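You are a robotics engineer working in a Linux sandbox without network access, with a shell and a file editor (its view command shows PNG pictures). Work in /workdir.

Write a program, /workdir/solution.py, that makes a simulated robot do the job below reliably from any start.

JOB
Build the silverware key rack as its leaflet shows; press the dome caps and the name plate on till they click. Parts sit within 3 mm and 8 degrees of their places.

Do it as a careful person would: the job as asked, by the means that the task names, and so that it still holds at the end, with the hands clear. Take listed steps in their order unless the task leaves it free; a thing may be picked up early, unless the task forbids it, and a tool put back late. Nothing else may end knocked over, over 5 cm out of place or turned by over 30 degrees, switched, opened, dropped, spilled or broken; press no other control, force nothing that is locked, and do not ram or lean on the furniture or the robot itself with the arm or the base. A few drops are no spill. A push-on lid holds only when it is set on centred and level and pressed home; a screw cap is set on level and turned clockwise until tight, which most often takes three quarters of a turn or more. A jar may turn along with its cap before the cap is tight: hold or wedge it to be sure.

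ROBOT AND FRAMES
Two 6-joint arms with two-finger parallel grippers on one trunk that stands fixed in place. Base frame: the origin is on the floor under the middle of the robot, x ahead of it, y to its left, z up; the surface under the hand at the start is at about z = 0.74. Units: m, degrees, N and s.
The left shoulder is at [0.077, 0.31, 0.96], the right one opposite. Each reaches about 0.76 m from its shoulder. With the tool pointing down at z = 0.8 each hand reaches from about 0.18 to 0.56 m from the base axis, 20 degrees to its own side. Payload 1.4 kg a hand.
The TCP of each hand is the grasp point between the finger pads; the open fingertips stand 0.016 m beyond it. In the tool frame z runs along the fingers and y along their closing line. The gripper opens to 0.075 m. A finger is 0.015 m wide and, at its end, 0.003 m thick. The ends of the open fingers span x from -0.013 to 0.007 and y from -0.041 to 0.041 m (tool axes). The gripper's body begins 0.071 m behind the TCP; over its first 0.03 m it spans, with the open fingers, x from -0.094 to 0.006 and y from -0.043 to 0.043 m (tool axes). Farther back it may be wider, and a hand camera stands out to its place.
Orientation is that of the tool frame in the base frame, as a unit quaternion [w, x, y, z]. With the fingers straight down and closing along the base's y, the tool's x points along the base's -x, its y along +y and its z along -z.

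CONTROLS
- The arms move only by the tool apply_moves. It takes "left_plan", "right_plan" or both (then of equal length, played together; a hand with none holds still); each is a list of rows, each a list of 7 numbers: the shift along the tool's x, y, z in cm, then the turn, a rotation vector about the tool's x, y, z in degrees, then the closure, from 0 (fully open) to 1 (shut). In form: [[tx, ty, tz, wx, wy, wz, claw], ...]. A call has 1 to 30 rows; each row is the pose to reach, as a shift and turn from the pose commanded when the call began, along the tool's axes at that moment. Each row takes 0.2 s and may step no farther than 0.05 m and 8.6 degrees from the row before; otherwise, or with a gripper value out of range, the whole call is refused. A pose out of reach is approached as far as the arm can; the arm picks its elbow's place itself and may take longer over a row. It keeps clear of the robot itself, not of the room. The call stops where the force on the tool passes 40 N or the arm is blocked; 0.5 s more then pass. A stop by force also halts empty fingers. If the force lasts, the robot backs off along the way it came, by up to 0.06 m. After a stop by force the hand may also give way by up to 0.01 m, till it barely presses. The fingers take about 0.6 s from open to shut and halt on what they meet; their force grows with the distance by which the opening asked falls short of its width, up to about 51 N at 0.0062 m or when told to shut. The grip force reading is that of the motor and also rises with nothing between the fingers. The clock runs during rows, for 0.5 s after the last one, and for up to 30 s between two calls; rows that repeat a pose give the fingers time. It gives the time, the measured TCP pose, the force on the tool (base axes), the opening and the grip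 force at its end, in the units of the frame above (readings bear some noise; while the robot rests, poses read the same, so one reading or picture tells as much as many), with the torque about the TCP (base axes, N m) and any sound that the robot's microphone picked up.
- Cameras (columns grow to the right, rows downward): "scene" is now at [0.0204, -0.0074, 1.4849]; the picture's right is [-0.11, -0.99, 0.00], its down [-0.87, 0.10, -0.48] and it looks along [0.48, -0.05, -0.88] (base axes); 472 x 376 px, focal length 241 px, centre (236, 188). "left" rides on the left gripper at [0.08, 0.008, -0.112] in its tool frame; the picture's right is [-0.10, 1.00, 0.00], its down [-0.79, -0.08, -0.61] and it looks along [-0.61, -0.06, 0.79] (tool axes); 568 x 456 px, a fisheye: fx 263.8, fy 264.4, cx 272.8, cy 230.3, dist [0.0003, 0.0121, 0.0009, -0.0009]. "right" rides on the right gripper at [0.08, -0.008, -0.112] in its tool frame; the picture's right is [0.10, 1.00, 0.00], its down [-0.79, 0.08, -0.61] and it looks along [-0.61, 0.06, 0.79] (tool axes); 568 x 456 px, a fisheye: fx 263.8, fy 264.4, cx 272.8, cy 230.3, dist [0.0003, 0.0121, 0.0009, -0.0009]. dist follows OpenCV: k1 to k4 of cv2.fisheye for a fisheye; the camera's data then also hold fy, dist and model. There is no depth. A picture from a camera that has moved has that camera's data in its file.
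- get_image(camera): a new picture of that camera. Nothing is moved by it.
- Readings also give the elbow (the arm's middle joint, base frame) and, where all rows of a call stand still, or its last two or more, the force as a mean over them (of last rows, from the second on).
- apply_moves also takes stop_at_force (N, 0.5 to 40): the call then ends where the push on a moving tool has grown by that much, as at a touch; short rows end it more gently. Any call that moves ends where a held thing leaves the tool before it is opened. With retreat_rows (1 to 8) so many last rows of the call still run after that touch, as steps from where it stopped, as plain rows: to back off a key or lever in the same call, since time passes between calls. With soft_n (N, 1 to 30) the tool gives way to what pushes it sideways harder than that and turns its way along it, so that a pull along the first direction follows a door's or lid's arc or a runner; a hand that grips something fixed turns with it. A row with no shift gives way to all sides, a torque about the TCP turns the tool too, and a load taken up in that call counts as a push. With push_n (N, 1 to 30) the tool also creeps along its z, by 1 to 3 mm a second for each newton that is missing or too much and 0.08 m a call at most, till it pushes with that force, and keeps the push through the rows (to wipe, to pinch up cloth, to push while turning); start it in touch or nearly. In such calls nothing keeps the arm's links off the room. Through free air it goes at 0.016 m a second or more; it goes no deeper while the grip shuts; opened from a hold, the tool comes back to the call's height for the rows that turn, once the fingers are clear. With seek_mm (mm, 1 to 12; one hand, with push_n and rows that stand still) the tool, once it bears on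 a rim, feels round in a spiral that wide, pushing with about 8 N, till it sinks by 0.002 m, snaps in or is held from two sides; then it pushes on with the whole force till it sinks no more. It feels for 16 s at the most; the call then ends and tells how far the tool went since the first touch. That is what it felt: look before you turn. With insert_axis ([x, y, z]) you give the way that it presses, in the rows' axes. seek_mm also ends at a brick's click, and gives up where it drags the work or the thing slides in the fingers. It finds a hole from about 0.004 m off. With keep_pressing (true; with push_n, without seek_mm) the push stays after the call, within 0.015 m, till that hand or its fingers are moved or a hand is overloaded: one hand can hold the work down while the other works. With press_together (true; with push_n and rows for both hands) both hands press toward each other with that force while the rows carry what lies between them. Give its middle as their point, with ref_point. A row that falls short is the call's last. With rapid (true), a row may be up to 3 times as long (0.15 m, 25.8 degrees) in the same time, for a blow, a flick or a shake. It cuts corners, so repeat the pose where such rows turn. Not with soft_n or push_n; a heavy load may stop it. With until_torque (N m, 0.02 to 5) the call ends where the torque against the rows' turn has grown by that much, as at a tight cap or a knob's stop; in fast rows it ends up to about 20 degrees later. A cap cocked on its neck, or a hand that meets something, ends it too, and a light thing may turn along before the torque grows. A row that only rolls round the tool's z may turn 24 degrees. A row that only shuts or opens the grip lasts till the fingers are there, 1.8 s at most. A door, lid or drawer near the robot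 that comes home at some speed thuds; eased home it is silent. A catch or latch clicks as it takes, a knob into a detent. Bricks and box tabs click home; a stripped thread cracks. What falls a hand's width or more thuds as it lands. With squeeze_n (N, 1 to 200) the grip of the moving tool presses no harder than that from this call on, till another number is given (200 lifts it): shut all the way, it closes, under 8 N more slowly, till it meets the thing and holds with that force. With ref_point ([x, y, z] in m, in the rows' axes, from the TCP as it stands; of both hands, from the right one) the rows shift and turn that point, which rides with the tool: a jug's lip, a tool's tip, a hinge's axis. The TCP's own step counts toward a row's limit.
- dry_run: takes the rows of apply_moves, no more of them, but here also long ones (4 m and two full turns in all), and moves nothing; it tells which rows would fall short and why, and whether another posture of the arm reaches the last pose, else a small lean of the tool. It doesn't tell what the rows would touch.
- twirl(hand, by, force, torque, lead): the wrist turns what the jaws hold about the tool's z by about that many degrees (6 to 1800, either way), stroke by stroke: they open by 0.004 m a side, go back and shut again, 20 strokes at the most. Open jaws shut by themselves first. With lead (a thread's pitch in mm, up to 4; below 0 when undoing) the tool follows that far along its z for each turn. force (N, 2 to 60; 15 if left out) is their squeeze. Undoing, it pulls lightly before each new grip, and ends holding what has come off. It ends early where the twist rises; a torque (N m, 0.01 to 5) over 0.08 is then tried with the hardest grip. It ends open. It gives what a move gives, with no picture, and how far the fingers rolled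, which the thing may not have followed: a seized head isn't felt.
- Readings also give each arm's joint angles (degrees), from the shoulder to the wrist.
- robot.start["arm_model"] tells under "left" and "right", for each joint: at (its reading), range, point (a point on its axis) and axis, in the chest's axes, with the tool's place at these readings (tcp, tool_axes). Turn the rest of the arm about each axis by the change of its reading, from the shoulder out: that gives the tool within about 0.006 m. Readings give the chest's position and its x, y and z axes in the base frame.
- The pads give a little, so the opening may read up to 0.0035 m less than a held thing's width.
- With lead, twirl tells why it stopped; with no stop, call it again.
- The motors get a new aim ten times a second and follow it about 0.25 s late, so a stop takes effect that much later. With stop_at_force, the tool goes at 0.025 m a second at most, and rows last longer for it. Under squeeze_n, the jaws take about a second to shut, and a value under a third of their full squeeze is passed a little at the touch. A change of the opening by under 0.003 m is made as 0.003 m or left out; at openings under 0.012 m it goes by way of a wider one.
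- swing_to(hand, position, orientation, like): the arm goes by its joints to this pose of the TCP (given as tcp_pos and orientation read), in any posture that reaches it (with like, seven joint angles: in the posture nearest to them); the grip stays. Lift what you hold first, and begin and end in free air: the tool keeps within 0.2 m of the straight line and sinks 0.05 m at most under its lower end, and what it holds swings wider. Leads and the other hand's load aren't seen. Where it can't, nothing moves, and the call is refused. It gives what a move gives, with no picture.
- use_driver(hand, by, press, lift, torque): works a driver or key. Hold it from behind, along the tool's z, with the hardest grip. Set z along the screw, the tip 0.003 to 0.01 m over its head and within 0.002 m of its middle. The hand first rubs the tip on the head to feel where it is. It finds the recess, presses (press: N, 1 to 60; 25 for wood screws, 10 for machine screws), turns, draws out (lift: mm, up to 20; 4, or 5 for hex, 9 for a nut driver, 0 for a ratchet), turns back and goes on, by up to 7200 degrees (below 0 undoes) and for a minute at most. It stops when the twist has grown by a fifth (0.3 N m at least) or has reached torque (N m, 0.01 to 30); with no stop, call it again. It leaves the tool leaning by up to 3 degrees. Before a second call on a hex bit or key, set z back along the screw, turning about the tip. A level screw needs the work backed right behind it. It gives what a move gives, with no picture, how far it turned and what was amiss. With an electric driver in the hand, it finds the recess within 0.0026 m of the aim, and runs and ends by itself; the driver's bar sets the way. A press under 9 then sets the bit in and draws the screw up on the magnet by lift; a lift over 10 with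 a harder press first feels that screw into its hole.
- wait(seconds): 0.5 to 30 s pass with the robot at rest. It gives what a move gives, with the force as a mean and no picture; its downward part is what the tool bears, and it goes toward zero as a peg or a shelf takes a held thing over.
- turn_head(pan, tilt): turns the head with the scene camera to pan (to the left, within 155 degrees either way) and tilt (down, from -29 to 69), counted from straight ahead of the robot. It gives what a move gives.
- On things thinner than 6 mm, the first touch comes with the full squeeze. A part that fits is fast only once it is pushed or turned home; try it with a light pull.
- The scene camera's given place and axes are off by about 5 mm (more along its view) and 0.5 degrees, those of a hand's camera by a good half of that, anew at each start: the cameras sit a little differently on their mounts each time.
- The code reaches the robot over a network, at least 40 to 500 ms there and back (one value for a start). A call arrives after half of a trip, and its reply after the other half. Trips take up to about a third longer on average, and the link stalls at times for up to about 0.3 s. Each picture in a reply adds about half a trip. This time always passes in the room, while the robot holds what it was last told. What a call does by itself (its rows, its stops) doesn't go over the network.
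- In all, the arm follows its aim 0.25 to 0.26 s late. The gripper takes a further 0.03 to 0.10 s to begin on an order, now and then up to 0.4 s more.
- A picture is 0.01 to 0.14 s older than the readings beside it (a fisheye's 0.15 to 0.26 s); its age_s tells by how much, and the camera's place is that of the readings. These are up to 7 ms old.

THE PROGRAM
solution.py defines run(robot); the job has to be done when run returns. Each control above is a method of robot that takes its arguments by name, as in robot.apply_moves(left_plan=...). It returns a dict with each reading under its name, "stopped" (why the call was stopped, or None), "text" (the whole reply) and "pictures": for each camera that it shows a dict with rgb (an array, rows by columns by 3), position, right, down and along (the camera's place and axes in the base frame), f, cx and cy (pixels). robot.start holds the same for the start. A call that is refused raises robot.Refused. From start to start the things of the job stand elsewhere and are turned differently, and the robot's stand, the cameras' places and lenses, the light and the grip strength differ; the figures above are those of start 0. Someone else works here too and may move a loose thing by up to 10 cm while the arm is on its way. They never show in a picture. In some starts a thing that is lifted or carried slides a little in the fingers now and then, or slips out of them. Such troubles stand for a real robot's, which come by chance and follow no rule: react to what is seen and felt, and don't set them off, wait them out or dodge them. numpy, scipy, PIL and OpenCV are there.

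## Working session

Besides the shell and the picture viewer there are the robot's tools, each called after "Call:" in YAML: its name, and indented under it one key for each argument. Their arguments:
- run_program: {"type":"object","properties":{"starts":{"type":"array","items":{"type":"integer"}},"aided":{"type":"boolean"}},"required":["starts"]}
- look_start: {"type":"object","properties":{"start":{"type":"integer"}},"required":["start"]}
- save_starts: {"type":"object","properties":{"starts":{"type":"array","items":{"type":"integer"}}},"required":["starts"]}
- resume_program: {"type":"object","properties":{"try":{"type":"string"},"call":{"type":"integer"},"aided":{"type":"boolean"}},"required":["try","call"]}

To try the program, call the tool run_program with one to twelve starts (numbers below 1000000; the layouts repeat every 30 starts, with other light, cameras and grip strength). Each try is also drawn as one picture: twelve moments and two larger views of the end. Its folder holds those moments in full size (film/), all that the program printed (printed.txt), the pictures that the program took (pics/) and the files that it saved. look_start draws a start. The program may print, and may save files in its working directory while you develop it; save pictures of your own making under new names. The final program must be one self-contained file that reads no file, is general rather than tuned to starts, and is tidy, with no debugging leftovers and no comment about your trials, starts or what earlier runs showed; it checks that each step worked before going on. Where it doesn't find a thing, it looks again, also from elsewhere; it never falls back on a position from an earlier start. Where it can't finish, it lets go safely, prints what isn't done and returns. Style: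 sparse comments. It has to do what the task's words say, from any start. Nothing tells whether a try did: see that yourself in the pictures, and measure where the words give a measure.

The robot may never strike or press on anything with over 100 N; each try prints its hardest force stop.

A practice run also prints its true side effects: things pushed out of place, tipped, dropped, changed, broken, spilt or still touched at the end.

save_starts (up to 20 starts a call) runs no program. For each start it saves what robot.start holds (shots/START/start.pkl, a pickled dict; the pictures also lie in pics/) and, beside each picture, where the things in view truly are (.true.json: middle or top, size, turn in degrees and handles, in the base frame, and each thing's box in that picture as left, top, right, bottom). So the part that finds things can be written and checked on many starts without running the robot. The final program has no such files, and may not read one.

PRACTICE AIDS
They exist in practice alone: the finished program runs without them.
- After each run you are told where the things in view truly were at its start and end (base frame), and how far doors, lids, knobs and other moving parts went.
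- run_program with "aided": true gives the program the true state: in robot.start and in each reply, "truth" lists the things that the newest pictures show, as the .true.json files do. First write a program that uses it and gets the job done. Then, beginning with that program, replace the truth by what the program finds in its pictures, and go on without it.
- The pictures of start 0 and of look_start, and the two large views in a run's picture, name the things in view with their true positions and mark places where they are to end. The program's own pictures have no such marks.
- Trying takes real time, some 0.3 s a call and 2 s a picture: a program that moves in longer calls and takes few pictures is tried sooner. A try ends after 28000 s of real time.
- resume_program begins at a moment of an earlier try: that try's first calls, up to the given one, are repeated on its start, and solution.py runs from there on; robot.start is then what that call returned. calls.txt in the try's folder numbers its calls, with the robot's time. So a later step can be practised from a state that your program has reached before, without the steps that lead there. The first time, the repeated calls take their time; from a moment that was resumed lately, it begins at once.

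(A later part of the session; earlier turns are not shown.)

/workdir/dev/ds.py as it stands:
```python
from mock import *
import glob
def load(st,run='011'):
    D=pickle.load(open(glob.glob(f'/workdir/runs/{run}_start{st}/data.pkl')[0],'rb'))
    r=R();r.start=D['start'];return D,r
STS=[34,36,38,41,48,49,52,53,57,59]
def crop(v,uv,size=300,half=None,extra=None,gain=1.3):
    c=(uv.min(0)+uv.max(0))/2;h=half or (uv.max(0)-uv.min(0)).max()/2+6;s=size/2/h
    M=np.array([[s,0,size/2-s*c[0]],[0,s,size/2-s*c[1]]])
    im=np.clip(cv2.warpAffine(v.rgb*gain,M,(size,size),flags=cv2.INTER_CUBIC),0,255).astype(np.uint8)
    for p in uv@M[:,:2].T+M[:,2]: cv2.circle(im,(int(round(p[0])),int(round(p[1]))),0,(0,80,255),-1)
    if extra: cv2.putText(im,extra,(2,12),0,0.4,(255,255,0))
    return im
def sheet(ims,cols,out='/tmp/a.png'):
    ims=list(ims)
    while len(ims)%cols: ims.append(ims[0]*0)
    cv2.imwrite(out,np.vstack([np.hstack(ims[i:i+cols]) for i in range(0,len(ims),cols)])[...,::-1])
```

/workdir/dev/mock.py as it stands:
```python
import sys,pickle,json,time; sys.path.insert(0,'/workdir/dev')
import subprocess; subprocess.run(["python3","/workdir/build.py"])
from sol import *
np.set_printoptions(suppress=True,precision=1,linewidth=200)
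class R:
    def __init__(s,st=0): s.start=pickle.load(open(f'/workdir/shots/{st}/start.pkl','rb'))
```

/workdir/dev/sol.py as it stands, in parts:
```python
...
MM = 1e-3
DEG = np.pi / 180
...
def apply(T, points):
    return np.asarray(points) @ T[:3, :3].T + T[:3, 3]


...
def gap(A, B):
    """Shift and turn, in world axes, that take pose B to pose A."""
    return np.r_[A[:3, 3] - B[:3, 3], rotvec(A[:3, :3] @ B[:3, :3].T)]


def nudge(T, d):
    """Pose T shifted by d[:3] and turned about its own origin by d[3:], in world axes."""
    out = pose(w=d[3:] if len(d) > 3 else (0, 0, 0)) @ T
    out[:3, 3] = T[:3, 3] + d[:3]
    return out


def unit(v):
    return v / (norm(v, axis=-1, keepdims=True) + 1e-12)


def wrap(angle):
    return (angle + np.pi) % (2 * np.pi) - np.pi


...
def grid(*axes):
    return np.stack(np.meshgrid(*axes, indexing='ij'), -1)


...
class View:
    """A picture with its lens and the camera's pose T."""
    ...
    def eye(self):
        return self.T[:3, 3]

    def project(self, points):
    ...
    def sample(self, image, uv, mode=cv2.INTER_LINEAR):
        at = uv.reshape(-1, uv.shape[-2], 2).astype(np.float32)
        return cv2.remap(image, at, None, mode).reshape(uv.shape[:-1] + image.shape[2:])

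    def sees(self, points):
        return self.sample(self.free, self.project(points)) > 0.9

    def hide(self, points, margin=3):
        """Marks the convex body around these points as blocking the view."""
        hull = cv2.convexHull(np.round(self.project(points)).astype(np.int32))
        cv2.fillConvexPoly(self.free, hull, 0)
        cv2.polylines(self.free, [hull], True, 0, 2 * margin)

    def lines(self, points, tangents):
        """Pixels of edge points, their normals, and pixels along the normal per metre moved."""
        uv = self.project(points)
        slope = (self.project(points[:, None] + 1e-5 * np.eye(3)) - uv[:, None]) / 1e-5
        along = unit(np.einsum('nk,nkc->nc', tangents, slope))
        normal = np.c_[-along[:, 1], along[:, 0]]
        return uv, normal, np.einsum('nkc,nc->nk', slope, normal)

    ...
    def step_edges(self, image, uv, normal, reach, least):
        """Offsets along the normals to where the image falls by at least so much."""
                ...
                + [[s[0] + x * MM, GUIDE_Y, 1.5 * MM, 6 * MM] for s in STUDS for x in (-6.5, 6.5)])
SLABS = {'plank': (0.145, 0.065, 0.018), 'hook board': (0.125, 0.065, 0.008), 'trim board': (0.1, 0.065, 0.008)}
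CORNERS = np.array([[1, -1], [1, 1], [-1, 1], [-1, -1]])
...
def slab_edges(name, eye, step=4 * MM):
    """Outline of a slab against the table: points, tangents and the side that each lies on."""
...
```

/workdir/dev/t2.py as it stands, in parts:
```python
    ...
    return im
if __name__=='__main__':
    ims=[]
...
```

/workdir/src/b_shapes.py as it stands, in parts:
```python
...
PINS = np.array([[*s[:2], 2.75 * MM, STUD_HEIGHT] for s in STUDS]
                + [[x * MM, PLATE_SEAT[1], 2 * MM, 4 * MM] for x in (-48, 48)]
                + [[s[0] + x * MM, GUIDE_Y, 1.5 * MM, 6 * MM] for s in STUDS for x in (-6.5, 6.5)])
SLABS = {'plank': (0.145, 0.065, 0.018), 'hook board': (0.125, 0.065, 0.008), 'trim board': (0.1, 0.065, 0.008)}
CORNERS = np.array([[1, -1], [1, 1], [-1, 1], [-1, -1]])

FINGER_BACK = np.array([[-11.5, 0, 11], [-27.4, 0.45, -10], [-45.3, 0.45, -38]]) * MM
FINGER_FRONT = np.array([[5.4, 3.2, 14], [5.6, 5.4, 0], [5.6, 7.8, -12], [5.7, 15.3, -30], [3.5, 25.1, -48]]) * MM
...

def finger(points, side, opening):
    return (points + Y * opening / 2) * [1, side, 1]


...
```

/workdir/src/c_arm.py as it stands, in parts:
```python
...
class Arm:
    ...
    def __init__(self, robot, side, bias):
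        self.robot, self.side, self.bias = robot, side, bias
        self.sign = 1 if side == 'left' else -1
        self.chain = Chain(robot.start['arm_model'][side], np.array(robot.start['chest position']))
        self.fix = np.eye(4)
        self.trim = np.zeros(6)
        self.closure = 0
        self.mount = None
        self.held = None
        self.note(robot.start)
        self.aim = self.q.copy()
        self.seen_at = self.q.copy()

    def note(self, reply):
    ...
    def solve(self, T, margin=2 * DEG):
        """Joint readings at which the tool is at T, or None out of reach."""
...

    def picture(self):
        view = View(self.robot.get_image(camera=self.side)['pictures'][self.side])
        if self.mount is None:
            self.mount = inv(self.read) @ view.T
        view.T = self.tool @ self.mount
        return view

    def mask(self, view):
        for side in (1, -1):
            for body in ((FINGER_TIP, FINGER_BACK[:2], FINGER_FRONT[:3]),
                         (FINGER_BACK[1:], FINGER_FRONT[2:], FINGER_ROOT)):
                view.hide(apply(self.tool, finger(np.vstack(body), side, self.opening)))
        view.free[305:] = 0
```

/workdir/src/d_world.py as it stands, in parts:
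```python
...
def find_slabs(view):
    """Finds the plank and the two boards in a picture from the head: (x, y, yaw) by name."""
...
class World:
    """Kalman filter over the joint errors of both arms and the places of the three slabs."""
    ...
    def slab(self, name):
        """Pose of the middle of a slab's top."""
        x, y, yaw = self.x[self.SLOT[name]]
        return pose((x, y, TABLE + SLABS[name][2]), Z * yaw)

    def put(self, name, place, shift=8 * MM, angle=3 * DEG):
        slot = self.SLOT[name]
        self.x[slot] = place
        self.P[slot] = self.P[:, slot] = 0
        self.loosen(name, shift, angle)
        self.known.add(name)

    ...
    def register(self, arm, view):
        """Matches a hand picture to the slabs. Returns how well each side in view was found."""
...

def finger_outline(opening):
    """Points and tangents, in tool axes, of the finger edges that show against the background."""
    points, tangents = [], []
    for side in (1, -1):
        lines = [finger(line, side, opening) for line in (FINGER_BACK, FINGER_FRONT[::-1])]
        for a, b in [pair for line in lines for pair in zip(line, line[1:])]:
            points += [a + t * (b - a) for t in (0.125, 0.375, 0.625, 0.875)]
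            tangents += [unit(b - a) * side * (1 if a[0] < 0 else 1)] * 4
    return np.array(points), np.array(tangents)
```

```bash
cd /workdir && python3 - <<'E'
import re
s=open('src/b_shapes.py').read()
a=s.index('FINGER_BACK =');b=s.index('def finger(')
s=s[:a]+'''FINGER_BACK = np.array([[-9.9, -0.1, 9.2], [-17.6, -0.1, 0.2], [-31.9, 1, -14.8], [-44.7, 1.8, -28.8]]) * MM
FINGER_FRONT = np.array([[6.7, 3.3, 10.2], [6.9, 4.4, 3.2], [6.8, 5.9, -4.8], [6.9, 7, -11.8],
                         [7.2, 9.6, -18.8], [7.1, 15.6, -32.8], [7.1, 20.6, -44.8]]) * MM
FINGER_END = np.array([[x, y, z] for x, z in ((5, 11.2), (2, 15), (-1.5, 16), (-6, 14.5)) for y in (0, 2.7)]) * MM
FINGER_ROOT = np.array([[7, 0, -20], [7, 0, -60], [7, 26, -60], [-72, 0, -60], [-72, 26, -60]]) * MM
PAD = np.array([-1.5, 0, 8]) * MM


'''+s[b:]
s+='''

def finger_outline(opening):
    """Points, tangents and weights of the finger edges that show against the background."""
    out = []
    for side in (1, -1):
        for line, count in ((FINGER_BACK, 4), (FINGER_FRONT[::-1], 2)):
            line = finger(line, side, opening)
            out += [(a + (k + 0.5) / count * (b - a), unit(b - a) * side, 1)
                    for a, b in zip(line, line[1:]) for k in range(count)]
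        out.append((finger(FINGER_END[:2].mean(0), side, opening), Y, 3))
    return [np.array(part) for part in zip(*out)]
'''
open('src/b_shapes.py','w').write(s)
s=open('src/d_world.py').read()
s=s[:s.index('\n\ndef finger_outline')]
open('src/d_world.py','w').write(s)
s=open('src/c_arm.py').read()
s=s[:s.index('    def picture(self):')]+'''    def picture(self):
        view = View(self.robot.get_image(camera=self.side)['pictures'][self.side])
        if self.mount is None:
            self.mount = inv(self.read) @ view.T
        if len(self.shadows) < 3 and self.opening > 0.074:
            self.calibrate(view)
        view.T = self.tool @ self.mount
        for side in (1, -1):
            for body in ((FINGER_END, FINGER_BACK[:3], FINGER_FRONT[:4]),
                         (FINGER_BACK[2:], FINGER_FRONT[3:], FINGER_ROOT)):
                view.hide(apply(self.tool, finger(np.vstack(body), side, self.opening)), 2)
        view.free[305:] = 0
        return view

    def calibrate(self, view):
        """Finds where the camera truly sits from the outline of the open fingers."""
        self.shadows.append(-np.log(view.rgb.mean(-1) + 8))
        dark = np.min(self.shadows, axis=0)
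        points, tangents, weights = finger_outline(self.opening)
        view.T = self.mount
        normal = view.lines(points, tangents)[1]
        shifts = grid(*[np.arange(-n, n + 1) * 1.5 * MM for n in (6, 5, 8)]).reshape(-1, 3)
        uv = view.project(points - shifts[:, None])
        contrast = view.sample(dark, uv - 2 * normal) - view.sample(dark, uv + 2 * normal)
        view.T = nudge(view.T, shifts[(np.clip(contrast, -0.4, 0.4) @ weights).argmax()])
        for scale in (2, 1, 0.5, 0.5):
            uv, normal, slope = view.lines(points, tangents)
            offset, ok = view.step_edges(dark, uv, normal, 3, 0.15)
            weighted = slope.T * weights * ok / (1 + (offset / scale) ** 2)
            view.T = nudge(view.T, -np.linalg.solve(weighted @ slope + 1e4 * np.eye(3), weighted @ offset))
        self.mount = view.T
'''
s=s.replace("        self.held = None\n","        self.shadows = []\n        self.held = None\n")
open('src/c_arm.py','w').write(s)
E
cat >> dev/ds.py <<'E'
def replay(st,run='011',true_plank=True):
    D,r=load(st,run);w=World(r);f=find_slabs(View(D['scene']['pictures']['scene']))
    t=[x for x in D['scene']['truth'] if 'plank' in x['name']][0]
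    if true_plank and abs(wrap(f['plank'][2]-t['yaw']*DEG))>1: f['plank'][2]+=np.pi
    for n in f: w.put(n,f[n],12*MM)
    for d in D['views']:
        a=w.arms[d['side']=='right'];a.note(d['reply']);r.get_image=lambda camera:{'pictures':{camera:d['pic']}}
        v=a.picture();v.found=w.register(a,v);v.d=d;v.arm=a;v.slabs={n:w.slab(n) for n in w.known}
        yield w,v
E
cat > /tmp/v.py <<'E'
import sys; sys.path.insert(0,'/workdir/dev')
from ds import *
ims=[]
for st in STS:
    o=[];t0=time.time()
    for w,v in replay(st):
        if v.d['tag']=='survey': o.append((v.arm.mount[:3,3]-[.08,.0079*v.arm.sign,-.111])*1e3)
        bad=[(n[0],s,int(h),int(c)) for n in v.found for s,(h,c) in enumerate(v.found[n]) if c>=6 and h<.4*c]
        if bad: o.append(bad)
        if v.d['tag']=='plank' and v.arm.side=='left' and st in(34,36,41,53):
            T=w.slab('plank');im=[]
            for k in (1,2,4,8,10):
                uv=v.project(apply(T,np.r_[PINS[k,:2],0]+np.array([[0,0,0],[0,0,PINS[k,3]]])))
                im.append(crop(v,uv,150,12,gain=2))
                rgb=v.rgb;v.rgb=np.dstack([(v.yellow-np.median(v.sample(v.yellow,uv[:1]+np.arange(-10,10)[:,None])))*150+60]*3);im.append(crop(v,uv,150,12));v.rgb=rgb
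            ims+=im
    print(st,*o,round(time.time()-t0,1))
sheet(ims,10)
E
python3 /tmp/v.py
```

```text
34 [-0.3 -0.4  1. ] [('h', 0, 2, 31)] [-0.3 -0.4  1. ] [('h', 0, 1, 29)] [('h', 0, 1, 15), ('h', 3, 0, 14)] [('h', 1, 0, 42)] [('h', 0, 2, 31), ('h', 3, 0, 34)] [('p', 3, 0, 55)] [0.3 1.7 5.7] [('t', 0, 0, 31), ('t', 1, 0, 49)] [0.4 1.7 5.4] [('t', 0, 0, 31), ('t', 1, 0, 49), ('p', 0, 0, 22)] [('t', 3, 18, 46)] [('t', 3, 0, 8)] [('t', 1, 0, 11)] [('t', 0, 0, 31), ('t', 1, 0, 49), ('t', 2, 0, 31)] [('h', 1, 0, 26), ('h', 2, 0, 9), ('t', 0, 3, 31), ('p', 2, 8, 22)] 2.7
36 [-0.6  0.5 -0.8] [-0.5  0.5 -0.8] [('p', 3, 0, 44)] [('p', 2, 0, 19)] [('p', 1, 0, 10)] [('t', 1, 8, 25), ('p', 2, 0, 21)] [ 2.4  1.  -2.1] [('t', 0, 0, 31), ('t', 1, 0, 49)] [ 2.5  1.  -2.4] [('t', 0, 0, 31), ('t', 1, 0, 45), ('t', 2, 0, 31), ('p', 0, 0, 14)] [('t', 2, 0, 31)] [('t', 0, 0, 29), ('t', 1, 0, 46), ('p', 3, 10, 35)] [('t', 0, 0, 6), ('t', 1, 0, 41)] [('t', 0, 0, 10), ('t', 1, 0, 49)] [('h', 2, 0, 18), ('h', 3, 0, 10), ('t', 0, 0, 24), ('t', 3, 0, 7)] 2.8
38 [ 0.5  0.5 -0.1] [('h', 0, 7, 31)] [0.5 0.5 0.1] [('p', 2, 0, 10), ('p', 3, 0, 36)] [('h', 1, 0, 9), ('p', 1, 0, 56)] [-2.5 -1.8 -0.9] [('t', 0, 0, 28), ('p', 3, 0, 44)] [-2.5 -1.8 -1. ] [('p', 0, 0, 16)] [('p', 0, 1, 31), ('p', 1, 0, 29)] [('p', 0, 0, 24), ('p', 2, 0, 22)] [('t', 3, 2, 19), ('p', 1, 0, 36)] [('p', 2, 0, 13)] [('h', 2, 0, 26), ('p', 1, 0, 64), ('p', 2, 0, 29)] 2.9
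41 [-0.4  0.8  2. ] [-0.4  0.8  2.1] [('p', 0, 0, 14)] [('p', 3, 0, 21)] [('t', 3, 0, 17)] [ 4.1 -1.9 -1.6] [('t', 0, 0, 31), ('t', 3, 0, 49)] [ 4.  -1.9 -1.6] [('t', 0, 0, 31), ('t', 1, 0, 49), ('p', 3, 0, 33)] [('t', 2, 0, 8)] [('t', 1, 0, 21)] [('t', 0, 0, 31), ('t', 1, 0, 36), ('p', 3, 0, 18)] [('h', 2, 0, 31), ('h', 3, 0, 20), ('t', 0, 0, 31), ('t', 1, 0, 8)] 2.8
48 [-4.   1.  -0.4] [('p', 1, 0, 19)] [-3.9  1.  -0.4] [('t', 3, 1, 18), ('p', 3, 0, 65)] [ 0.7 -3.   1.1] [('p', 2, 0, 18)] [ 0.6 -3.   1.4] [('p', 2, 0, 31), ('p', 3, 0, 34)] [('p', 2, 0, 31), ('p', 3, 0, 22)] [('p', 0, 0, 12), ('p', 2, 0, 31), ('p', 3, 0, 17)] [('p', 2, 0, 27)] [('h', 1, 0, 27), ('h', 3, 0, 10), ('t', 3, 0, 11), ('p', 0, 0, 31), ('p', 3, 0, 71)] 2.8
49 [-2.1  0.5  3.8] [('h', 0, 0, 31)] [-2.   0.5  3.7] [('h', 0, 5, 31), ('h', 1, 0, 61)] [('h', 1, 4, 29)] [('h', 0, 0, 31)] [('h', 3, 14, 48)] [-0.1 -0.1 -2.7] [-0.  -0.1 -2.9] [('p', 2, 0, 22)] [('p', 3, 0, 25)] [('h', 2, 0, 14)] 2.7
52 [-3.7 -1.9  4.9] [-3.4 -2.   4.7] [('p', 1, 0, 10)] [-2.  -1.   0.9] [-2.1 -1.   1.2] [('p', 0, 0, 31), ('p', 1, 0, 29)] [('p', 0, 4, 31), ('p', 3, 0, 71)] 2.6
53 [-1.6  0.5  0.2] [-1.6  0.5  0.3] [('p', 0, 0, 8)] [('h', 2, 0, 17)] [('t', 3, 1, 8), ('p', 2, 0, 14)] [ 2.7  0.9 -3.1] [('t', 0, 1, 30)] [ 2.8  0.9 -3.2] [('t', 0, 0, 31), ('t', 1, 0, 34), ('t', 2, 11, 30), ('p', 0, 0, 31)] [('t', 1, 0, 12), ('t', 2, 10, 30), ('p', 3, 0, 17)] [('t', 0, 0, 31), ('t', 1, 0, 17), ('p', 0, 0, 18)] [('t', 0, 0, 31), ('t', 1, 15, 45)] [('t', 0, 0, 29), ('t', 3, 0, 17), ('p', 2, 0, 16)] 2.8
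57 [-1.   0.5 -1.2] [-1.   0.5 -1.2] [('p', 0, 0, 16)] [('h', 0, 0, 31)] [('t', 3, 0, 7)] [-5.8 -0.5  4.2] [('t', 0, 0, 31), ('p', 2, 0, 6)] [-5.8 -0.5  4.3] [('t', 0, 0, 31), ('t', 1, 0, 49), ('p', 2, 0, 30)] [('t', 1, 0, 13)] [('t', 0, 0, 31), ('p', 3, 0, 11)] [('t', 0, 0, 28), ('t', 3, 2, 46), ('p', 0, 0, 21)] [('h', 2, 0, 17), ('h', 3, 1, 11), ('t', 0, 0, 25), ('p', 0, 0, 25)] 2.9
59 [-3.3  1.9 -0.3] [-3.3  1.9 -0.3] [('t', 0, 0, 13), ('p', 2, 0, 14), ('p', 3, 0, 48)] [('h', 3, 0, 8), ('p', 2, 0, 17)] [-1.7 -1.8  1.6] [('t', 0, 2, 31)] [-1.8 -1.8  1.9] [('t', 0, 2, 31), ('t', 1, 0, 29), ('p', 1, 0, 28)] [('p', 3, 0, 31)] [('t', 0, 0, 31), ('t', 1, 0, 17), ('p', 1, 0, 29)] [('t', 0, 0, 31)] [('t', 0, 1, 6)] [('h', 2, 0, 19), ('h', 3, 0, 9), ('t', 0, 0, 28)] 2.9
```

View /tmp/a.png

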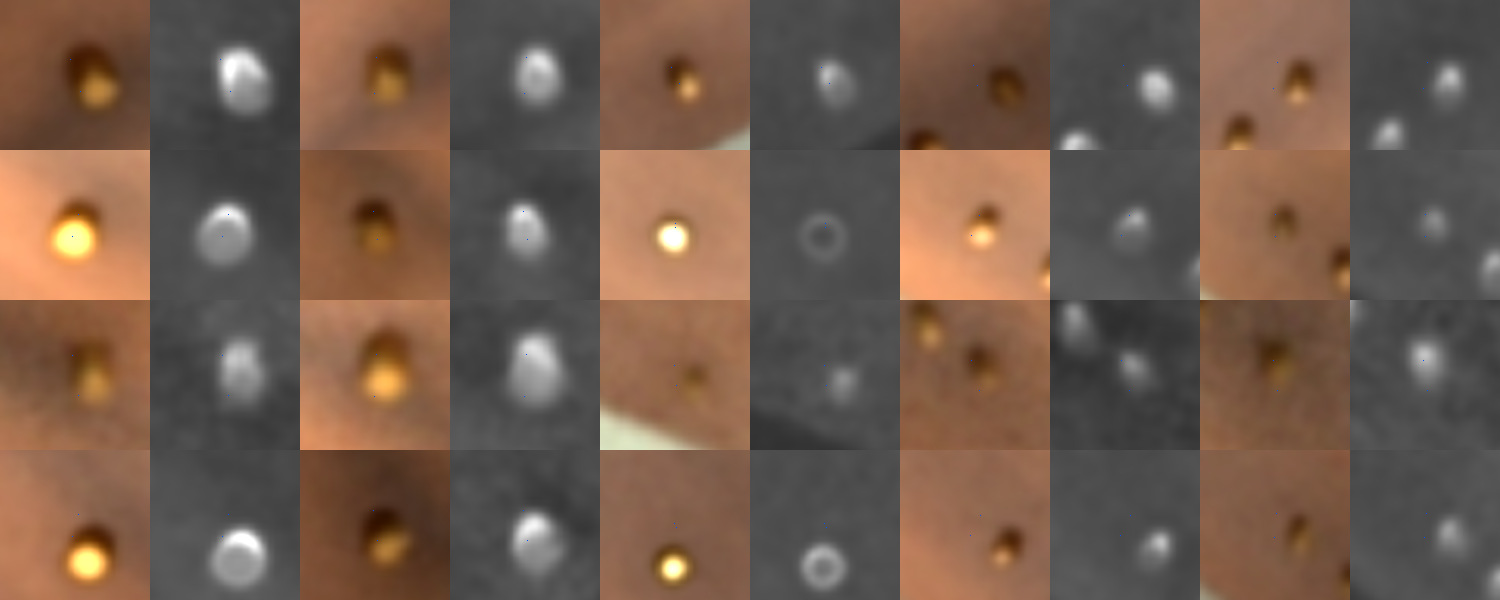

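```bash
cd /workdir && cat >> dev/ds.py <<'E'
def overlay(v,extra=()):
    im=np.clip(v.rgb*1.2,0,255).astype(np.uint8)
    for n,T in v.slabs.items():
        P=apply(T,slab_edges(n,apply(inv(T),v.eye))[0]);P=P[v.sees(P)]
        for p in v.project(P): cv2.circle(im,(int(round(p[0])),int(round(p[1]))),0,(255,0,255),-1)
    for P in extra:
        for p in v.project(P): cv2.circle(im,(int(round(p[0])),int(round(p[1]))),0,(0,0,255),-1)
    return im[:320]
E
cat > /tmp/v.py <<'E'
import sys; sys.path.insert(0,'/workdir/dev')
from ds import *
ims=[]
for st in (34,):
    for i,(w,v) in enumerate(replay(st)):
        if i in (0,6,7):
            ims.append(overlay(v));base=np.percentile(v.red[v.free>0],15);print(base,v.arm.bias/DEG)
            ims.append(np.dstack([np.clip((v.red-base)*300+40,0,255).astype(np.uint8)]*3)[:320])
sheet(ims,2)
E
python3 /tmp/v.py
```

```text
-0.036641166 [-1.2 -1.  -0.7 -1.7 -1.7 -2.4]
-0.038557388 [-0.4 -2.4  2.9 -4.7 -2.  -2.8]
-0.0034190174 [ 1.7 -2.2 -0.3  1.4  2.7 -5.2]
```

View /tmp/a.png

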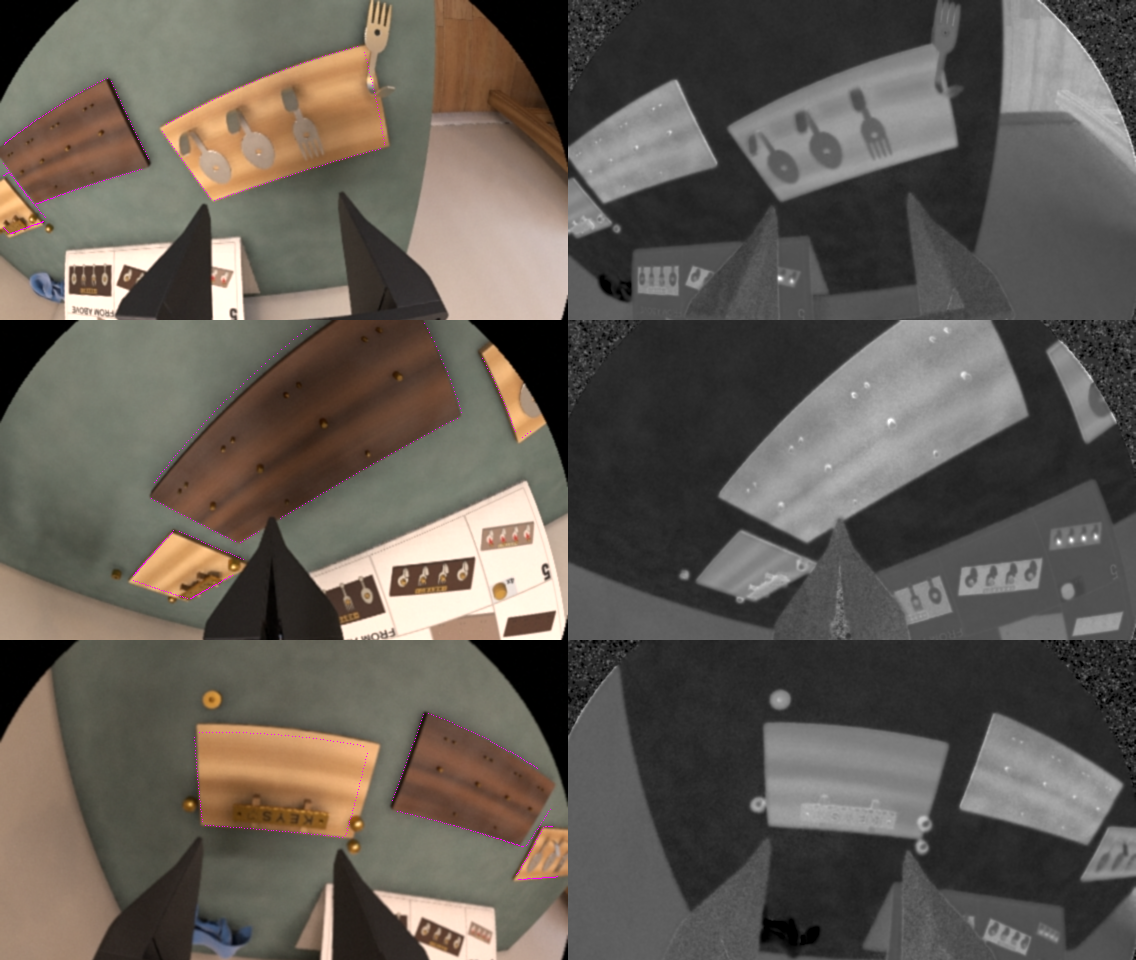

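```bash
cd /workdir && cat > /tmp/v.py <<'E'
import sys; sys.path.insert(0,'/workdir/dev')
from ds import *
for st in (34,52):
    D,r=load(st);tr={n:[x for x in D['scene']['truth'] if x['name'].endswith(n)][0] for n in SLABS};print([t['size'] for t in tr.values()])
    for i,(w,v) in enumerate(replay(st)):
        print(i,*[np.r_[(w.x[w.SLOT[n]][:2]-tr[n]['centre'][:2])*1e3,(w.x[w.SLOT[n]][2]/DEG-tr[n]['yaw']+90)%180-90] for n in SLABS],v.arm.bias/DEG,gap(v.arm.tool,v.arm.read)[:3]*1e3)
E
python3 /tmp/v.py
```

```text
[[0.29, 0.13, 0.018], [0.25, 0.13, 0.008], [0.2, 0.13, 0.02]]
0 [10.1 -5.2  1.2] [10.9 -0.4  1. ] [10.   2.5  0. ] [-1.2 -1.  -0.7 -1.7 -1.7 -2.4] [10.9  4.8  9.7]
1 [12.5 -6.   1.1] [13.  -1.6  1. ] [10.   2.5  0. ] [-1.  -0.2 -1.  -2.2 -1.7 -2.2] [14.8  3.5  5.8]
2 [ 9.1 -3.5  0.7] [12.1  0.3  0.5] [10.   2.5  0. ] [-0.9 -0.6  0.2 -2.6 -1.9 -3.2] [11.7  3.4  0.3]
3 [ 5.2 -0.3  0.1] [11.5  2.6 -0.1] [10.   2.5  0. ] [-1.  -1.8  1.5 -3.6 -1.9 -3.7] [7.5 6.1 6.5]
4 [ 6.  -1.5 -0.1] [12.6  1.6 -0.2] [10.   2.5  0. ] [-1.4 -1.4  1.6 -3.9 -1.9 -3.6] [15.1  4.6  2.5]
5 [ 6.1 -0.8  0. ] [10.9  2.  -0.1] [10.   2.5  0. ] [-1.3 -1.6  2.2 -4.5 -2.  -3.9] [13.3  6.1  3.2]
6 [ 9.3 -0.9  0.6] [10.2  2.9  0.6] [ 18.5 -14.9   0. ] [-0.4 -2.4  2.9 -4.7 -2.  -2.8] [ 7.6 -7.8  9.4]
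7 [ 9.3 -0.6  0.5] [10.6  3.2  0.6] [ 18.7 -14.1   0.5] [ 1.7 -2.2 -0.3  1.4  2.7 -5.2] [-3.7  1.1 17.2]
8 [ 8.1 -1.6  0.3] [10.5  2.   0.4] [ 16.7 -14.9   0.6] [ 1.4 -2.  -1.   2.1  2.6 -6.2] [-3.1  0.8 21. ]
9 [ 5.  -4.  -0.2] [10.1 -1.2 -0.1] [ 10.3 -17.6   0.2] [ 1.4 -0.3 -2.9  3.5  2.8 -5.7] [-1.  -0.9 12.5]
10 [ 5.1 -3.6 -0.2] [10.2 -0.8 -0.1] [  9.9 -17.2   0.1] [ 0.9 -0.4 -2.2  3.1  2.7 -5.9] [ 2.1 -6.5 12.5]
11 [ 4.7 -3.8 -0.3] [10.2 -1.1 -0.2] [  9.  -17.4   0. ] [ 0.8 -0.7 -2.3  2.9  2.7 -6.3] [-5.3 -1.8 14.3]
12 [ 4.8 -3.6 -0.2] [10.3 -1.  -0.2] [  8.3 -17.1   0. ] [ 0.2 -0.3 -2.1  2.7  2.5 -6.3] [-1.2 -9.9 12.7]
13 [ 3.1 -5.3 -0.5] [ 9.9 -2.7 -0.4] [  6.1 -18.4  -0.2] [ 0.1  0.4 -2.3  2.5  1.8 -7.3] [ 3.1 -9.7  6.2]
[[0.29, 0.13, 0.018], [0.25, 0.13, 0.008], [0.2, 0.13, 0.02]]
0 [-8.7 -7.9  0. ] [-538. -467.   74.] [-4.  -4.5  1. ] [ 0.3  0.6  0.7  1.2  1.8 -0.9] [ 5.5  8.9 -4.1]
1 [-8.8 -7.2  0.3] [-538. -467.   74.] [-4.  -4.5  1. ] [ 0.9  1.   0.1  1.3  2.  -0.4] [ 1.   7.4 -3.2]
2 [ 1.1 -9.6  0.1] [-538. -467.   74.] [-4.  -4.5  1. ] [ 1.3 -0.1 -0.9  3.1  2.5 -0.1] [-0.1  9.2  4.8]
3 [ 0.6 -9.3 -0. ] [-538. -467.   74.] [-4.  -4.5  1. ] [ 1.2 -0.1 -0.9  3.3  2.4 -0.3] [-0.8  9.5  4.6]
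4 [ 0.4 -9.  -0.1] [-538. -467.   74.] [-4.  -4.5  1. ] [ 1.2  0.  -1.   3.3  2.4 -0.3] [-0.8  9.5  4.7]
5 [ 0.4 -8.9 -0.2] [-538. -467.   74.] [-4.  -4.5  1. ] [ 1.2  0.1 -1.   3.4  2.4 -0.3] [-0.8  9.5  4.9]
6 [ 0.4 -8.9 -0.2] [-538. -467.   74.] [-4.  -4.5  1. ] [ 1.2  0.1 -1.1  3.4  2.4 -0.3] [-0.8  9.6  5. ]
7 [ 2.1 -1.8  0.9] [-538. -467.   74.] [ 4.3 -3.8 -0.5] [-1.1 -0.5  0.9  0.7 -0.2  1.1] [-3.5 -8.6  0.1]
8 [ 0.7 -4.6  0.2] [-538. -467.   74.] [-1.2 -5.5 -0.5] [-1.  -0.8  1.6  1.1 -0.4  1.1] [-6.4 -9.3 -0.6]
9 [ 1.2 -3.2  0.3] [-538. -467.   74.] [-0.6 -4.2 -0.5] [-0.9 -0.1  0.2  1.2 -0.4  1.2] [-4.5 -4.5  1.1]
10 [ 1.1 -3.3  0.2] [-538. -467.   74.] [-0.8 -4.4 -0.5] [-1.4  0.   0.2  1.1 -0.5  0.8] [-4.5 -9.6 -0.9]
11 [ 1.4 -2.7  0.3] [-538. -467.   74.] [-0.4 -3.9 -0.5] [-1.4  0.   0.1  1.5 -0.5  0.8] [ -2.  -11.    0.5]
12 [ 1.2 -2.8  0.2] [-538. -467.   74.] [-0.9 -4.2 -0.6] [-1.5  0.4  0.2  1.6 -0.5  0.9] [ -2.8 -13.7  -3.3]
13 [ 1.7 -1.4  0.1] [-538. -467.   74.] [-1.2 -2.8 -0.6] [-1.   0.2  0.   2.1 -0.5  0.9] [ -0.3 -12.4  -4. ]
```

```bash
cd /workdir && cat > /tmp/v.py <<'E'
import sys; sys.path.insert(0,'/workdir/dev')
from ds import *
import sol
orig=View.step_edges
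def se(s,im,uv,n,reach,least):
    o,ok=orig(s,im,uv,n,reach,least)
    if least<0.1 and len(o)>150: print(reach,len(o),*[f'{x:.1f}' if k else '-' for x,k in zip(o[::7],ok[::7])])
    return o,ok
View.step_edges=se
for i,(w,v) in enumerate(replay(34)): break
print({k:x for k,x in v.d['pic'].items() if k!='rgb'})
E
python3 /tmp/v.py
```

```text
40 179 - 5.5 5.0 4.9 4.6 19.9 19.0 18.1 17.0 16.0 14.9 13.7 12.4 11.3 -6.8 -8.3 -9.4 -18.2 -15.1 -15.8 -16.4 -17.0 -17.6 -18.1 -18.4 -18.8
30 184 2.0 1.6 1.6 1.4 -0.1 0.7 0.5 0.2 -0.2 -0.3 -0.5 -0.7 -1.1 -1.2 1.8 1.1 0.6 0.0 -0.5 -0.4 -0.4 -0.4 -0.4 -0.4 -0.4 -0.4 -0.3
20 184 2.0 1.6 1.8 1.7 0.5 0.2 0.1 -0.1 -0.4 -0.4 -0.5 -0.7 -0.9 -0.9 1.3 0.7 0.3 -0.2 -0.7 -0.6 -0.6 -0.4 -0.4 -0.4 -0.3 -0.1 -0.0
12 184 1.6 1.3 1.5 1.5 0.6 -0.0 -0.1 -0.3 -0.4 -0.4 -0.4 -0.5 -0.6 -0.6 1.4 0.9 0.5 0.1 -0.9 -0.7 -0.6 -0.5 -0.5 -0.3 -0.3 -0.1 0.1
8 184 1.3 1.1 1.3 1.4 0.6 -0.3 -0.3 -0.4 -0.5 -0.3 -0.4 -0.4 -0.5 -0.5 1.5 1.0 0.7 0.3 -0.8 -0.6 -0.6 -0.5 -0.5 -0.4 -0.3 -0.2 -0.0
5 184 1.3 1.0 1.3 1.4 0.5 -0.2 -0.2 -0.3 -0.4 -0.3 -0.3 -0.4 -0.4 -0.3 1.4 1.0 0.8 0.5 -0.7 -0.5 -0.5 -0.4 -0.5 -0.3 -0.3 -0.2 -0.1
3 184 1.9 1.6 1.7 1.7 0.5 0.0 -0.0 -0.1 -0.3 -0.2 -0.2 -0.3 -0.3 -0.2 0.7 0.4 0.3 0.1 -0.5 -0.4 -0.3 -0.2 -0.2 -0.1 -0.0 0.1 0.2
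3 184 3.5 3.4 3.8 3.3 3.1 -0.0 -0.1 -0.1 -0.2 -0.1 -0.1 -0.0 -0.0 0.1 0.2 0.0 -0.0 -0.1 -0.0 0.0 0.0 0.1 0.1 -0.0 0.1 0.0 0.1
3 184 3.9 3.9 4.3 - 3.9 -0.1 -0.1 -0.0 -0.1 0.0 -0.0 0.0 0.1 0.1 0.2 -0.0 -0.1 -0.2 0.0 0.0 0.1 0.1 0.1 -0.1 0.0 -0.0 0.0
{'position': array([0.4, 0.3, 1. ]), 'right': array([0.2, 1. , 0. ]), 'down': array([ 0.7, -0.1,  0.7]), 'along': array([ 0.7, -0.1, -0.7]), 'f': 263.8, 'cx': 272.8, 'cy': 230.3, 'fy': 264.4, 'dist': array([ 0.,  0.,  0., -0.]), 'model': 'fisheye', 'age_s': 0.171}
```

```bash
cd /workdir && cat > dev/u3.py <<'E'
from ds import *
import sol
from scipy.optimize import least_squares
from scipy.sparse import lil_matrix
np.set_printoptions(precision=2)
S0=dict(SLABS);names=list(S0)
def bundle(st,side,free):
    V=[v for w,v in replay(st) if v.arm.side==side];W=V[-1].slabs
    use=[n for n in W if n=='plank' or (n=='hook board')==(side=='left')]
    for v in V: v.T0=v.T.copy();v.f0=v.f.copy();v.c0=v.centre.copy();v.d0=v.dist.copy();v.wood=np.clip(v.red-np.percentile(v.red[v.free>0],15),.08,.36)
    NG=6+6+6;x=np.zeros(NG+6*len(V))
    def setup(x,k):
        v=V[k];v.T=nudge(v.T0,x[NG+6*k:NG+6*k+6]*[MM,MM,MM,DEG,DEG,DEG]);v.f=v.f0*(1+x[0]/100+np.array([0,x[1]])/100);v.centre=v.c0+x[2:4];v.dist=v.d0+[x[4]/100,x[5]/100,0,0]
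    def pts(x,j,P):
        s=S0[use[j]];P=P*(1+x[6+3*j:9+3*j]*MM/[2*s[0],2*s[1],s[2]])+Z*x[8+3*j]*MM
        return apply(nudge(W[use[j]],np.r_[x[12+3*j:14+3*j]*MM,0,0,0,x[14+3*j]*DEG]),P)
    pr=np.r_[np.where(free,0.01,100),np.full(6,0.02),np.full(6*len(V),0.01)]
    for L,fs in((16,6),(10,3),(6,2),(4,1),(3,.5),(3,.3)):
        obs=[]
        for k,v in enumerate(V):
            setup(x,k)
            for j,n in enumerate(use):
                P,T,_=slab_edges(n,apply(inv(W[n]),v.eye),8*MM);Q=pts(x,j,P);m=v.sees(Q)&(norm(Q-v.eye,axis=1)<.4)
                if m.sum()<5: continue
                uv,nn,_=v.lines(Q[m],T[m]@W[n][:3,:3].T);o,ok=v.step_edges(v.wood,uv,nn,L,.09);obs.append((k,j,P[m][ok],nn[ok],((uv*nn).sum(1)+o)[ok]))
        def f(x):
            o=[]
            for k,j,P,nn,t in obs: setup(x,k);o.append((V[k].project(pts(x,j,P))*nn).sum(1)-t)
            return np.concatenate(o+[x*pr])
        n=sum(len(o[2]) for o in obs);S=lil_matrix((n+len(x),len(x)),dtype=int);i=0
        for o in obs: S[i:i+len(o[2]),:NG]=1;S[i:i+len(o[2]),NG+6*o[0]:NG+6*o[0]+6]=1;i+=len(o[2])
        for i in range(len(x)):S[n+i,i]=1
        from scipy.optimize._numdiff import approx_derivative,group_columns
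        g=group_columns(S)
        r=least_squares(f,x,jac=lambda x:approx_derivative(f,x,method='2-point',abs_step=1e-4,sparsity=(S,g)).toarray(),loss='cauchy',f_scale=fs,max_nfev=12);x=r.x
    e=np.abs(r.fun[:n]);print(st,side,use,'med %.3f in %.2f'%(np.median(e),(e<.7).mean()),'lens',x[:6],'size',x[6:12])
if __name__=='__main__':
  for st in (34,41,57):
    for side in('left','right'):
        bundle(st,side,[0]*12);bundle(st,side,[1]*6+[0]*6);bundle(st,side,[0]*6+[1,0,1,1,1,1])
E
cd dev; time python3 u3.py
```

```text
34 left ['plank', 'hook board'] med 0.117 in 0.83 lens [ 0. -0.  0. -0. -0. -0.] size [ 0. -0. -0.  0. -0.  0.]
34 left ['plank', 'hook board'] med 0.118 in 0.91 lens [ 5.84  1.11  6.03 -7.71 -8.41  5.26] size [ 0. -0. -0.  0. -0.  0.]
34 left ['plank', 'hook board'] med 0.069 in 0.98 lens [ 0. -0. -0. -0. -0. -0.] size [ -1.11   0.   -14.76  -6.22  -4.42  -1.14]
34 right ['plank', 'trim board'] med 0.128 in 0.92 lens [ 0. -0. -0.  0.  0.  0.] size [ 0. -0. -0.  0.  0. -0.]
34 right ['plank', 'trim board'] med 0.118 in 0.95 lens [  6.2    0.37 -20.52  -5.95  -3.56   1.  ] size [-0.  0. -0.  0. -0. -0.]
34 right ['plank', 'trim board'] med 0.081 in 0.97 lens [ 0. -0. -0. -0. -0. -0.] size [ -0.91   0.   -15.31  -6.78  -4.69  -1.77]
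41 left ['plank', 'hook board'] med 0.080 in 0.93 lens [ 0. -0.  0.  0. -0. -0.] size [ 0. -0. -0.  0. -0. -0.]
41 left ['plank', 'hook board'] med 0.075 in 0.92 lens [ 1.2   0.19  1.87  0.31 -0.72  0.16] size [ 0. -0. -0.  0. -0. -0.]
41 left ['plank', 'hook board'] med 0.080 in 0.93 lens [ 0. -0. -0. -0. -0. -0.] size [  0.55   0.   -10.85   4.77   2.09  -4.93]
41 right ['plank', 'trim board'] med 0.105 in 0.92 lens [-0. -0. -0. -0. -0. -0.] size [-0. -0. -0.  0. -0.  0.]
41 right ['plank', 'trim board'] med 0.097 in 0.92 lens [ -2.38  -0.17  -0.17 -13.66  -4.44   2.98] size [ 0. -0. -0.  0. -0.  0.]
41 right ['plank', 'trim board'] med 0.099 in 0.98 lens [ 0. -0. -0. -0.  0.  0.] size [-0.13  0.   -9.15 -3.93 -3.04  0.11]
57 left ['plank', 'hook board'] med 0.094 in 0.96 lens [ 0. -0.  0.  0. -0. -0.] size [-0.  0. -0.  0. -0. -0.]
57 left ['plank', 'hook board'] med 0.069 in 0.98 lens [ 3.72  1.34  0.09  0.7  -2.35  0.23] size [ 0. -0. -0.  0. -0. -0.]
57 left ['plank', 'hook board'] med 0.079 in 0.98 lens [-0. -0. -0.  0. -0. -0.] size [ -0.34   0.   -13.51   0.64  -0.35  -3.61]
57 right ['plank', 'trim board'] med 0.113 in 0.91 lens [ 0. -0. -0. -0. -0. -0.] size [-0.  0. -0.  0. -0. -0.]
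57 right ['plank', 'trim board'] med 0.108 in 0.93 lens [ 3.93  1.87 -2.43 -7.91 -3.01  0.45] size [-0. -0. -0.  0. -0. -0.]
57 right ['plank', 'trim board'] med 0.103 in 0.96 lens [ 0.  0.  0. -0.  0.  0.] size [-2.38  0.   -7.82 -1.55 -1.53 -2.27]
real	1m17.542s
user	1m44.705s
sys	0m0.702s
```

```bash
cd /workdir && sed -i "s/'plank': (0.145, 0.065, 0.018)/'plank': (0.145, 0.065, 0.01)/" src/b_shapes.py && cd dev && python3 - <<'E'
from u3 import *
for st in (34,36,41,57):
    for side in('left','right'):
        bundle(st,side,[0]*6+[0,0,1,0,0,1])
for st in STS:
    print(st,[[(i,n[0],s,int(h),int(c)) for n in v.found for s,(h,c) in enumerate(v.found[n]) if c>=6 and h<.4*c] for i,(w,v) in enumerate(replay(st))].__str__().replace('[], ',''))
E
```

```text
34 left ['plank', 'hook board'] med 0.097 in 0.97 lens [ 0. -0.  0. -0.  0.  0.] size [ 0.    0.   -4.45  0.   -0.   -2.12]
34 right ['trim board', 'plank'] med 0.096 in 0.94 lens [ 0. -0. -0. -0.  0.  0.] size [-0.   -0.   -1.8   0.    0.   -2.63]
36 left ['plank', 'hook board'] med 0.098 in 0.96 lens [ 0. -0.  0. -0.  0.  0.] size [-0.    0.   -0.41  0.   -0.    0.99]
36 right ['trim board', 'plank'] med 0.081 in 0.98 lens [ 0. -0.  0.  0. -0. -0.] size [ 0.   -0.   -1.1   0.   -0.    0.36]
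41 left ['plank', 'hook board'] med 0.083 in 0.94 lens [ 0. -0.  0. -0. -0. -0.] size [-0.    0.   -4.41  0.   -0.   -4.49]
41 right ['trim board', 'plank'] med 0.099 in 0.95 lens [ 0. -0. -0. -0. -0. -0.] size [ 0.   -0.   -0.76  0.    0.   -0.61]
57 left ['plank', 'hook board'] med 0.080 in 0.99 lens [ 0. -0. -0. -0. -0. -0.] size [-0.    0.   -6.8   0.   -0.   -2.62]
57 right ['trim board', 'plank'] med 0.103 in 0.95 lens [ 0.  0.  0. -0.  0.  0.] size [ 0.   -0.   -2.   -0.    0.    0.77]
34 [[(0, 'h', 0, 2, 31)], [(8, 't', 1, 3, 13)], [(13, 'h', 2, 0, 8)]]
36 [[(5, 'p', 1, 0, 11)], [(7, 't', 0, 0, 31)], [(8, 'p', 0, 0, 18)], []]
38 [[(0, 'h', 0, 7, 31)], [(1, 'p', 0, 0, 15)], [(6, 'h', 3, 0, 26)], [(7, 't', 0, 0, 28)], [(10, 'p', 2, 0, 25)], [(11, 't', 3, 0, 19)], [(12, 'p', 2, 0, 14)], [(13, 'h', 3, 0, 12)]]
41 [[(5, 'p', 3, 0, 22)], [(7, 't', 0, 2, 31)], [(8, 't', 0, 8, 31), (8, 'p', 2, 0, 31)], [(13, 't', 3, 0, 34)]]
48 [[(0, 'h', 0, 0, 31)], [(6, 'p', 2, 0, 14)], [(7, 'p', 2, 0, 19)], [(8, 'p', 2, 0, 31)], [(9, 'p', 2, 0, 31)], [(10, 'p', 2, 0, 31)], []]
49 [[(0, 'h', 0, 0, 31)], [(1, 'h', 0, 5, 31), (1, 'h', 1, 0, 61)], [(2, 'h', 1, 3, 29)], [(3, 'h', 0, 0, 31)], [(5, 'h', 3, 12, 48)], [(8, 'p', 2, 0, 24)], [(11, 'p', 2, 0, 12)], [(13, 't', 3, 0, 16)]]
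52 [[]]
53 [[(1, 'p', 0, 0, 6)], [(2, 'h', 2, 0, 17)], [(7, 't', 0, 0, 30)], [(8, 't', 0, 0, 31), (8, 't', 1, 0, 33), (8, 'p', 0, 0, 31)], [(9, 't', 0, 0, 19), (9, 't', 1, 0, 17)], [(10, 't', 0, 0, 31), (10, 't', 1, 0, 17)], [(12, 'p', 3, 1, 45)], [(13, 't', 0, 0, 30), (13, 't', 3, 2, 19)]]
57 [[(1, 'p', 2, 0, 6)], [(4, 'h', 0, 0, 31)], [(7, 'p', 2, 0, 8)], [(8, 'p', 2, 0, 31)], [(12, 't', 3, 4, 49)], [(13, 't', 3, 0, 14)]]
59 [[(1, 'p', 0, 0, 14)], [(4, 't', 0, 0, 16)], [(6, 'h', 3, 0, 8)], [(8, 'p', 0, 0, 24)], [(10, 'p', 0, 3, 19)], [(13, 'h', 3, 0, 8)]]
```

```bash
cd /workdir/dev && python3 - <<'E'
s=open('u3.py').read()
s=s.replace("v.f=v.f0*(1+x[0]/100+np.array([0,x[1]])/100)","v.f=v.f0*(1+x[0]/100)").replace("*nn).sum(1)-t)","*nn).sum(1)-t+x[1])")
s=s.replace("print(st,side,use,'med %.3f in %.2f'%(np.median(e),(e<.7).mean())","print(st,side[0],use[0][0],'med %.3f in %.2f cost %.1f'%(np.median(e),(e<.7).mean(),np.minimum(e,.7).__pow__(2).mean()*1e3)")
s=s.replace("use=[n for n in W","use=[n for n in names if n in W]\n    use=[n for n in use")
open('u3.py','w').write(s)
E
python3 - <<'E'
from u3 import *
for st in (34,49,53):
    for side in('left','right'):
        bundle(st,side,[0,1,0,0,0,0]+[0,0,1,0,0,1])
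        bundle(st,side,[1,1,1,1,1,0]+[0,0,0,0,0,0])
        bundle(st,side,[0,1,0,0,0,0]+[1,0,1,1,1,1])
E
```

```text
34 l p med 0.102 in 0.98 cost 48.3 lens [ 0.  -0.4  0.  -0.   0.   0. ] size [ 0.    0.   -2.84  0.   -0.   -0.9 ]
34 l p med 0.082 in 0.98 cost 33.4 lens [ 1.74 -0.82  5.27 -0.66 -0.07  0.  ] size [ 0.  0. -0.  0. -0.  0.]
34 l p med 0.067 in 0.98 cost 24.1 lens [ 0.   -0.35  0.   -0.   -0.   -0.  ] size [-1.49  0.   -6.19 -7.08 -4.66 -0.46]
34 r p med 0.096 in 0.96 cost 56.6 lens [ 0.  1. -0. -0. -0. -0.] size [ 0.    0.   -5.54  0.   -0.   -2.93]
34 r p med 0.114 in 0.97 cost 60.9 lens [ 1.42  0.22 -7.1  -4.19 -0.29  0.  ] size [-0.  0.  0. -0. -0. -0.]
34 r p med 0.092 in 0.98 cost 32.7 lens [ 0.    0.41 -0.   -0.   -0.   -0.  ] size [-0.06  0.   -7.53 -5.91 -4.33 -2.33]
49 l p med 0.070 in 0.98 cost 31.4 lens [ 0.   -0.42 -0.   -0.   -0.   -0.  ] size [-0.    0.   -7.1   0.   -0.   -5.87]
49 l p med 0.099 in 0.98 cost 40.3 lens [ 0.16 -0.49  0.49 -0.56 -0.12  0.  ] size [-0.  0.  0.  0. -0. -0.]
49 l p med 0.071 in 0.97 cost 34.1 lens [-0.   -0.16 -0.    0.   -0.   -0.  ] size [-0.26  0.    2.02 15.2   7.52 -6.61]
49 r p med 0.077 in 0.99 cost 28.2 lens [ 0.    0.19  0.   -0.   -0.   -0.  ] size [-0.    0.   -1.95  0.   -0.   -2.52]
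49 r p med 0.075 in 0.99 cost 27.7 lens [ 0.45 -0.21  1.81 -3.13 -0.48  0.  ] size [-0.  0. -0.  0. -0. -0.]
49 r p med 0.078 in 0.99 cost 27.1 lens [ 0.    0.02  0.   -0.    0.    0.  ] size [-0.79  0.   -1.43  0.94  0.53 -2.58]
53 l p med 0.072 in 0.96 cost 35.6 lens [ 0.  -0.1  0.  -0.   0.   0. ] size [ -0.     0.   -17.01   0.    -0.    -6.78]
53 l p med 0.080 in 0.95 cost 40.9 lens [ 1.81 -0.32  2.41 -1.89 -0.83  0.  ] size [-0.  0. -0.  0. -0.  0.]
53 l p med 0.066 in 0.96 cost 34.6 lens [ 0.    0.18 -0.   -0.    0.    0.  ] size [ -0.38  -0.   -12.1    4.24   1.74  -6.9 ]
53 r p med 0.080 in 0.97 cost 40.1 lens [ 0.    0.03 -0.   -0.    0.    0.  ] size [-0.    0.   -0.31  0.   -0.   -0.75]
53 r p med 0.083 in 0.96 cost 41.2 lens [ 0.51 -0.21 -1.    1.2   0.12 -0.  ] size [-0.  0. -0.  0. -0. -0.]
53 r p med 0.085 in 0.98 cost 37.5 lens [ 0.   -0.12  0.   -0.    0.    0.  ] size [-1.39  0.   -0.72 -1.79 -1.26 -0.63]
```

```bash
cd /workdir && cat > /tmp/v.py <<'E'
import sys; sys.path.insert(0,'/workdir/dev')
from ds import *
ims=[]
for st in (34,36,41,49,53,57):
    V=[v for w,v in replay(st)]
    for i,n in ((0,'hook board'),(2,'hook board'),(0,'plank'),(6,'plank'),(13,'plank'),(7,'trim board'),(7,'plank'),(10,'trim board')):
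        v=V[i];T=v.slabs[n];P,D,_=slab_edges(n,apply(inv(T),v.eye));m=(P[:,2]<0)&v.sees(apply(T,P))
        if m.sum()<3: ims.append(np.zeros((150,150,3),np.uint8));continue
        p=P[m][m.sum()//2];uv=v.project(apply(T,[p,p*[1,1,0]]))
        im=crop(v,uv,150,12,gain=1.5);c=uv.mean(0)
        for q in (uv-c)*150/24+75: cv2.circle(im,(int(q[0]),int(q[1])),2,(0,80,255),-1)
        ims.append(im)
sheet(ims,8)
E
python3 /tmp/v.py
```

```text
(no output)
```

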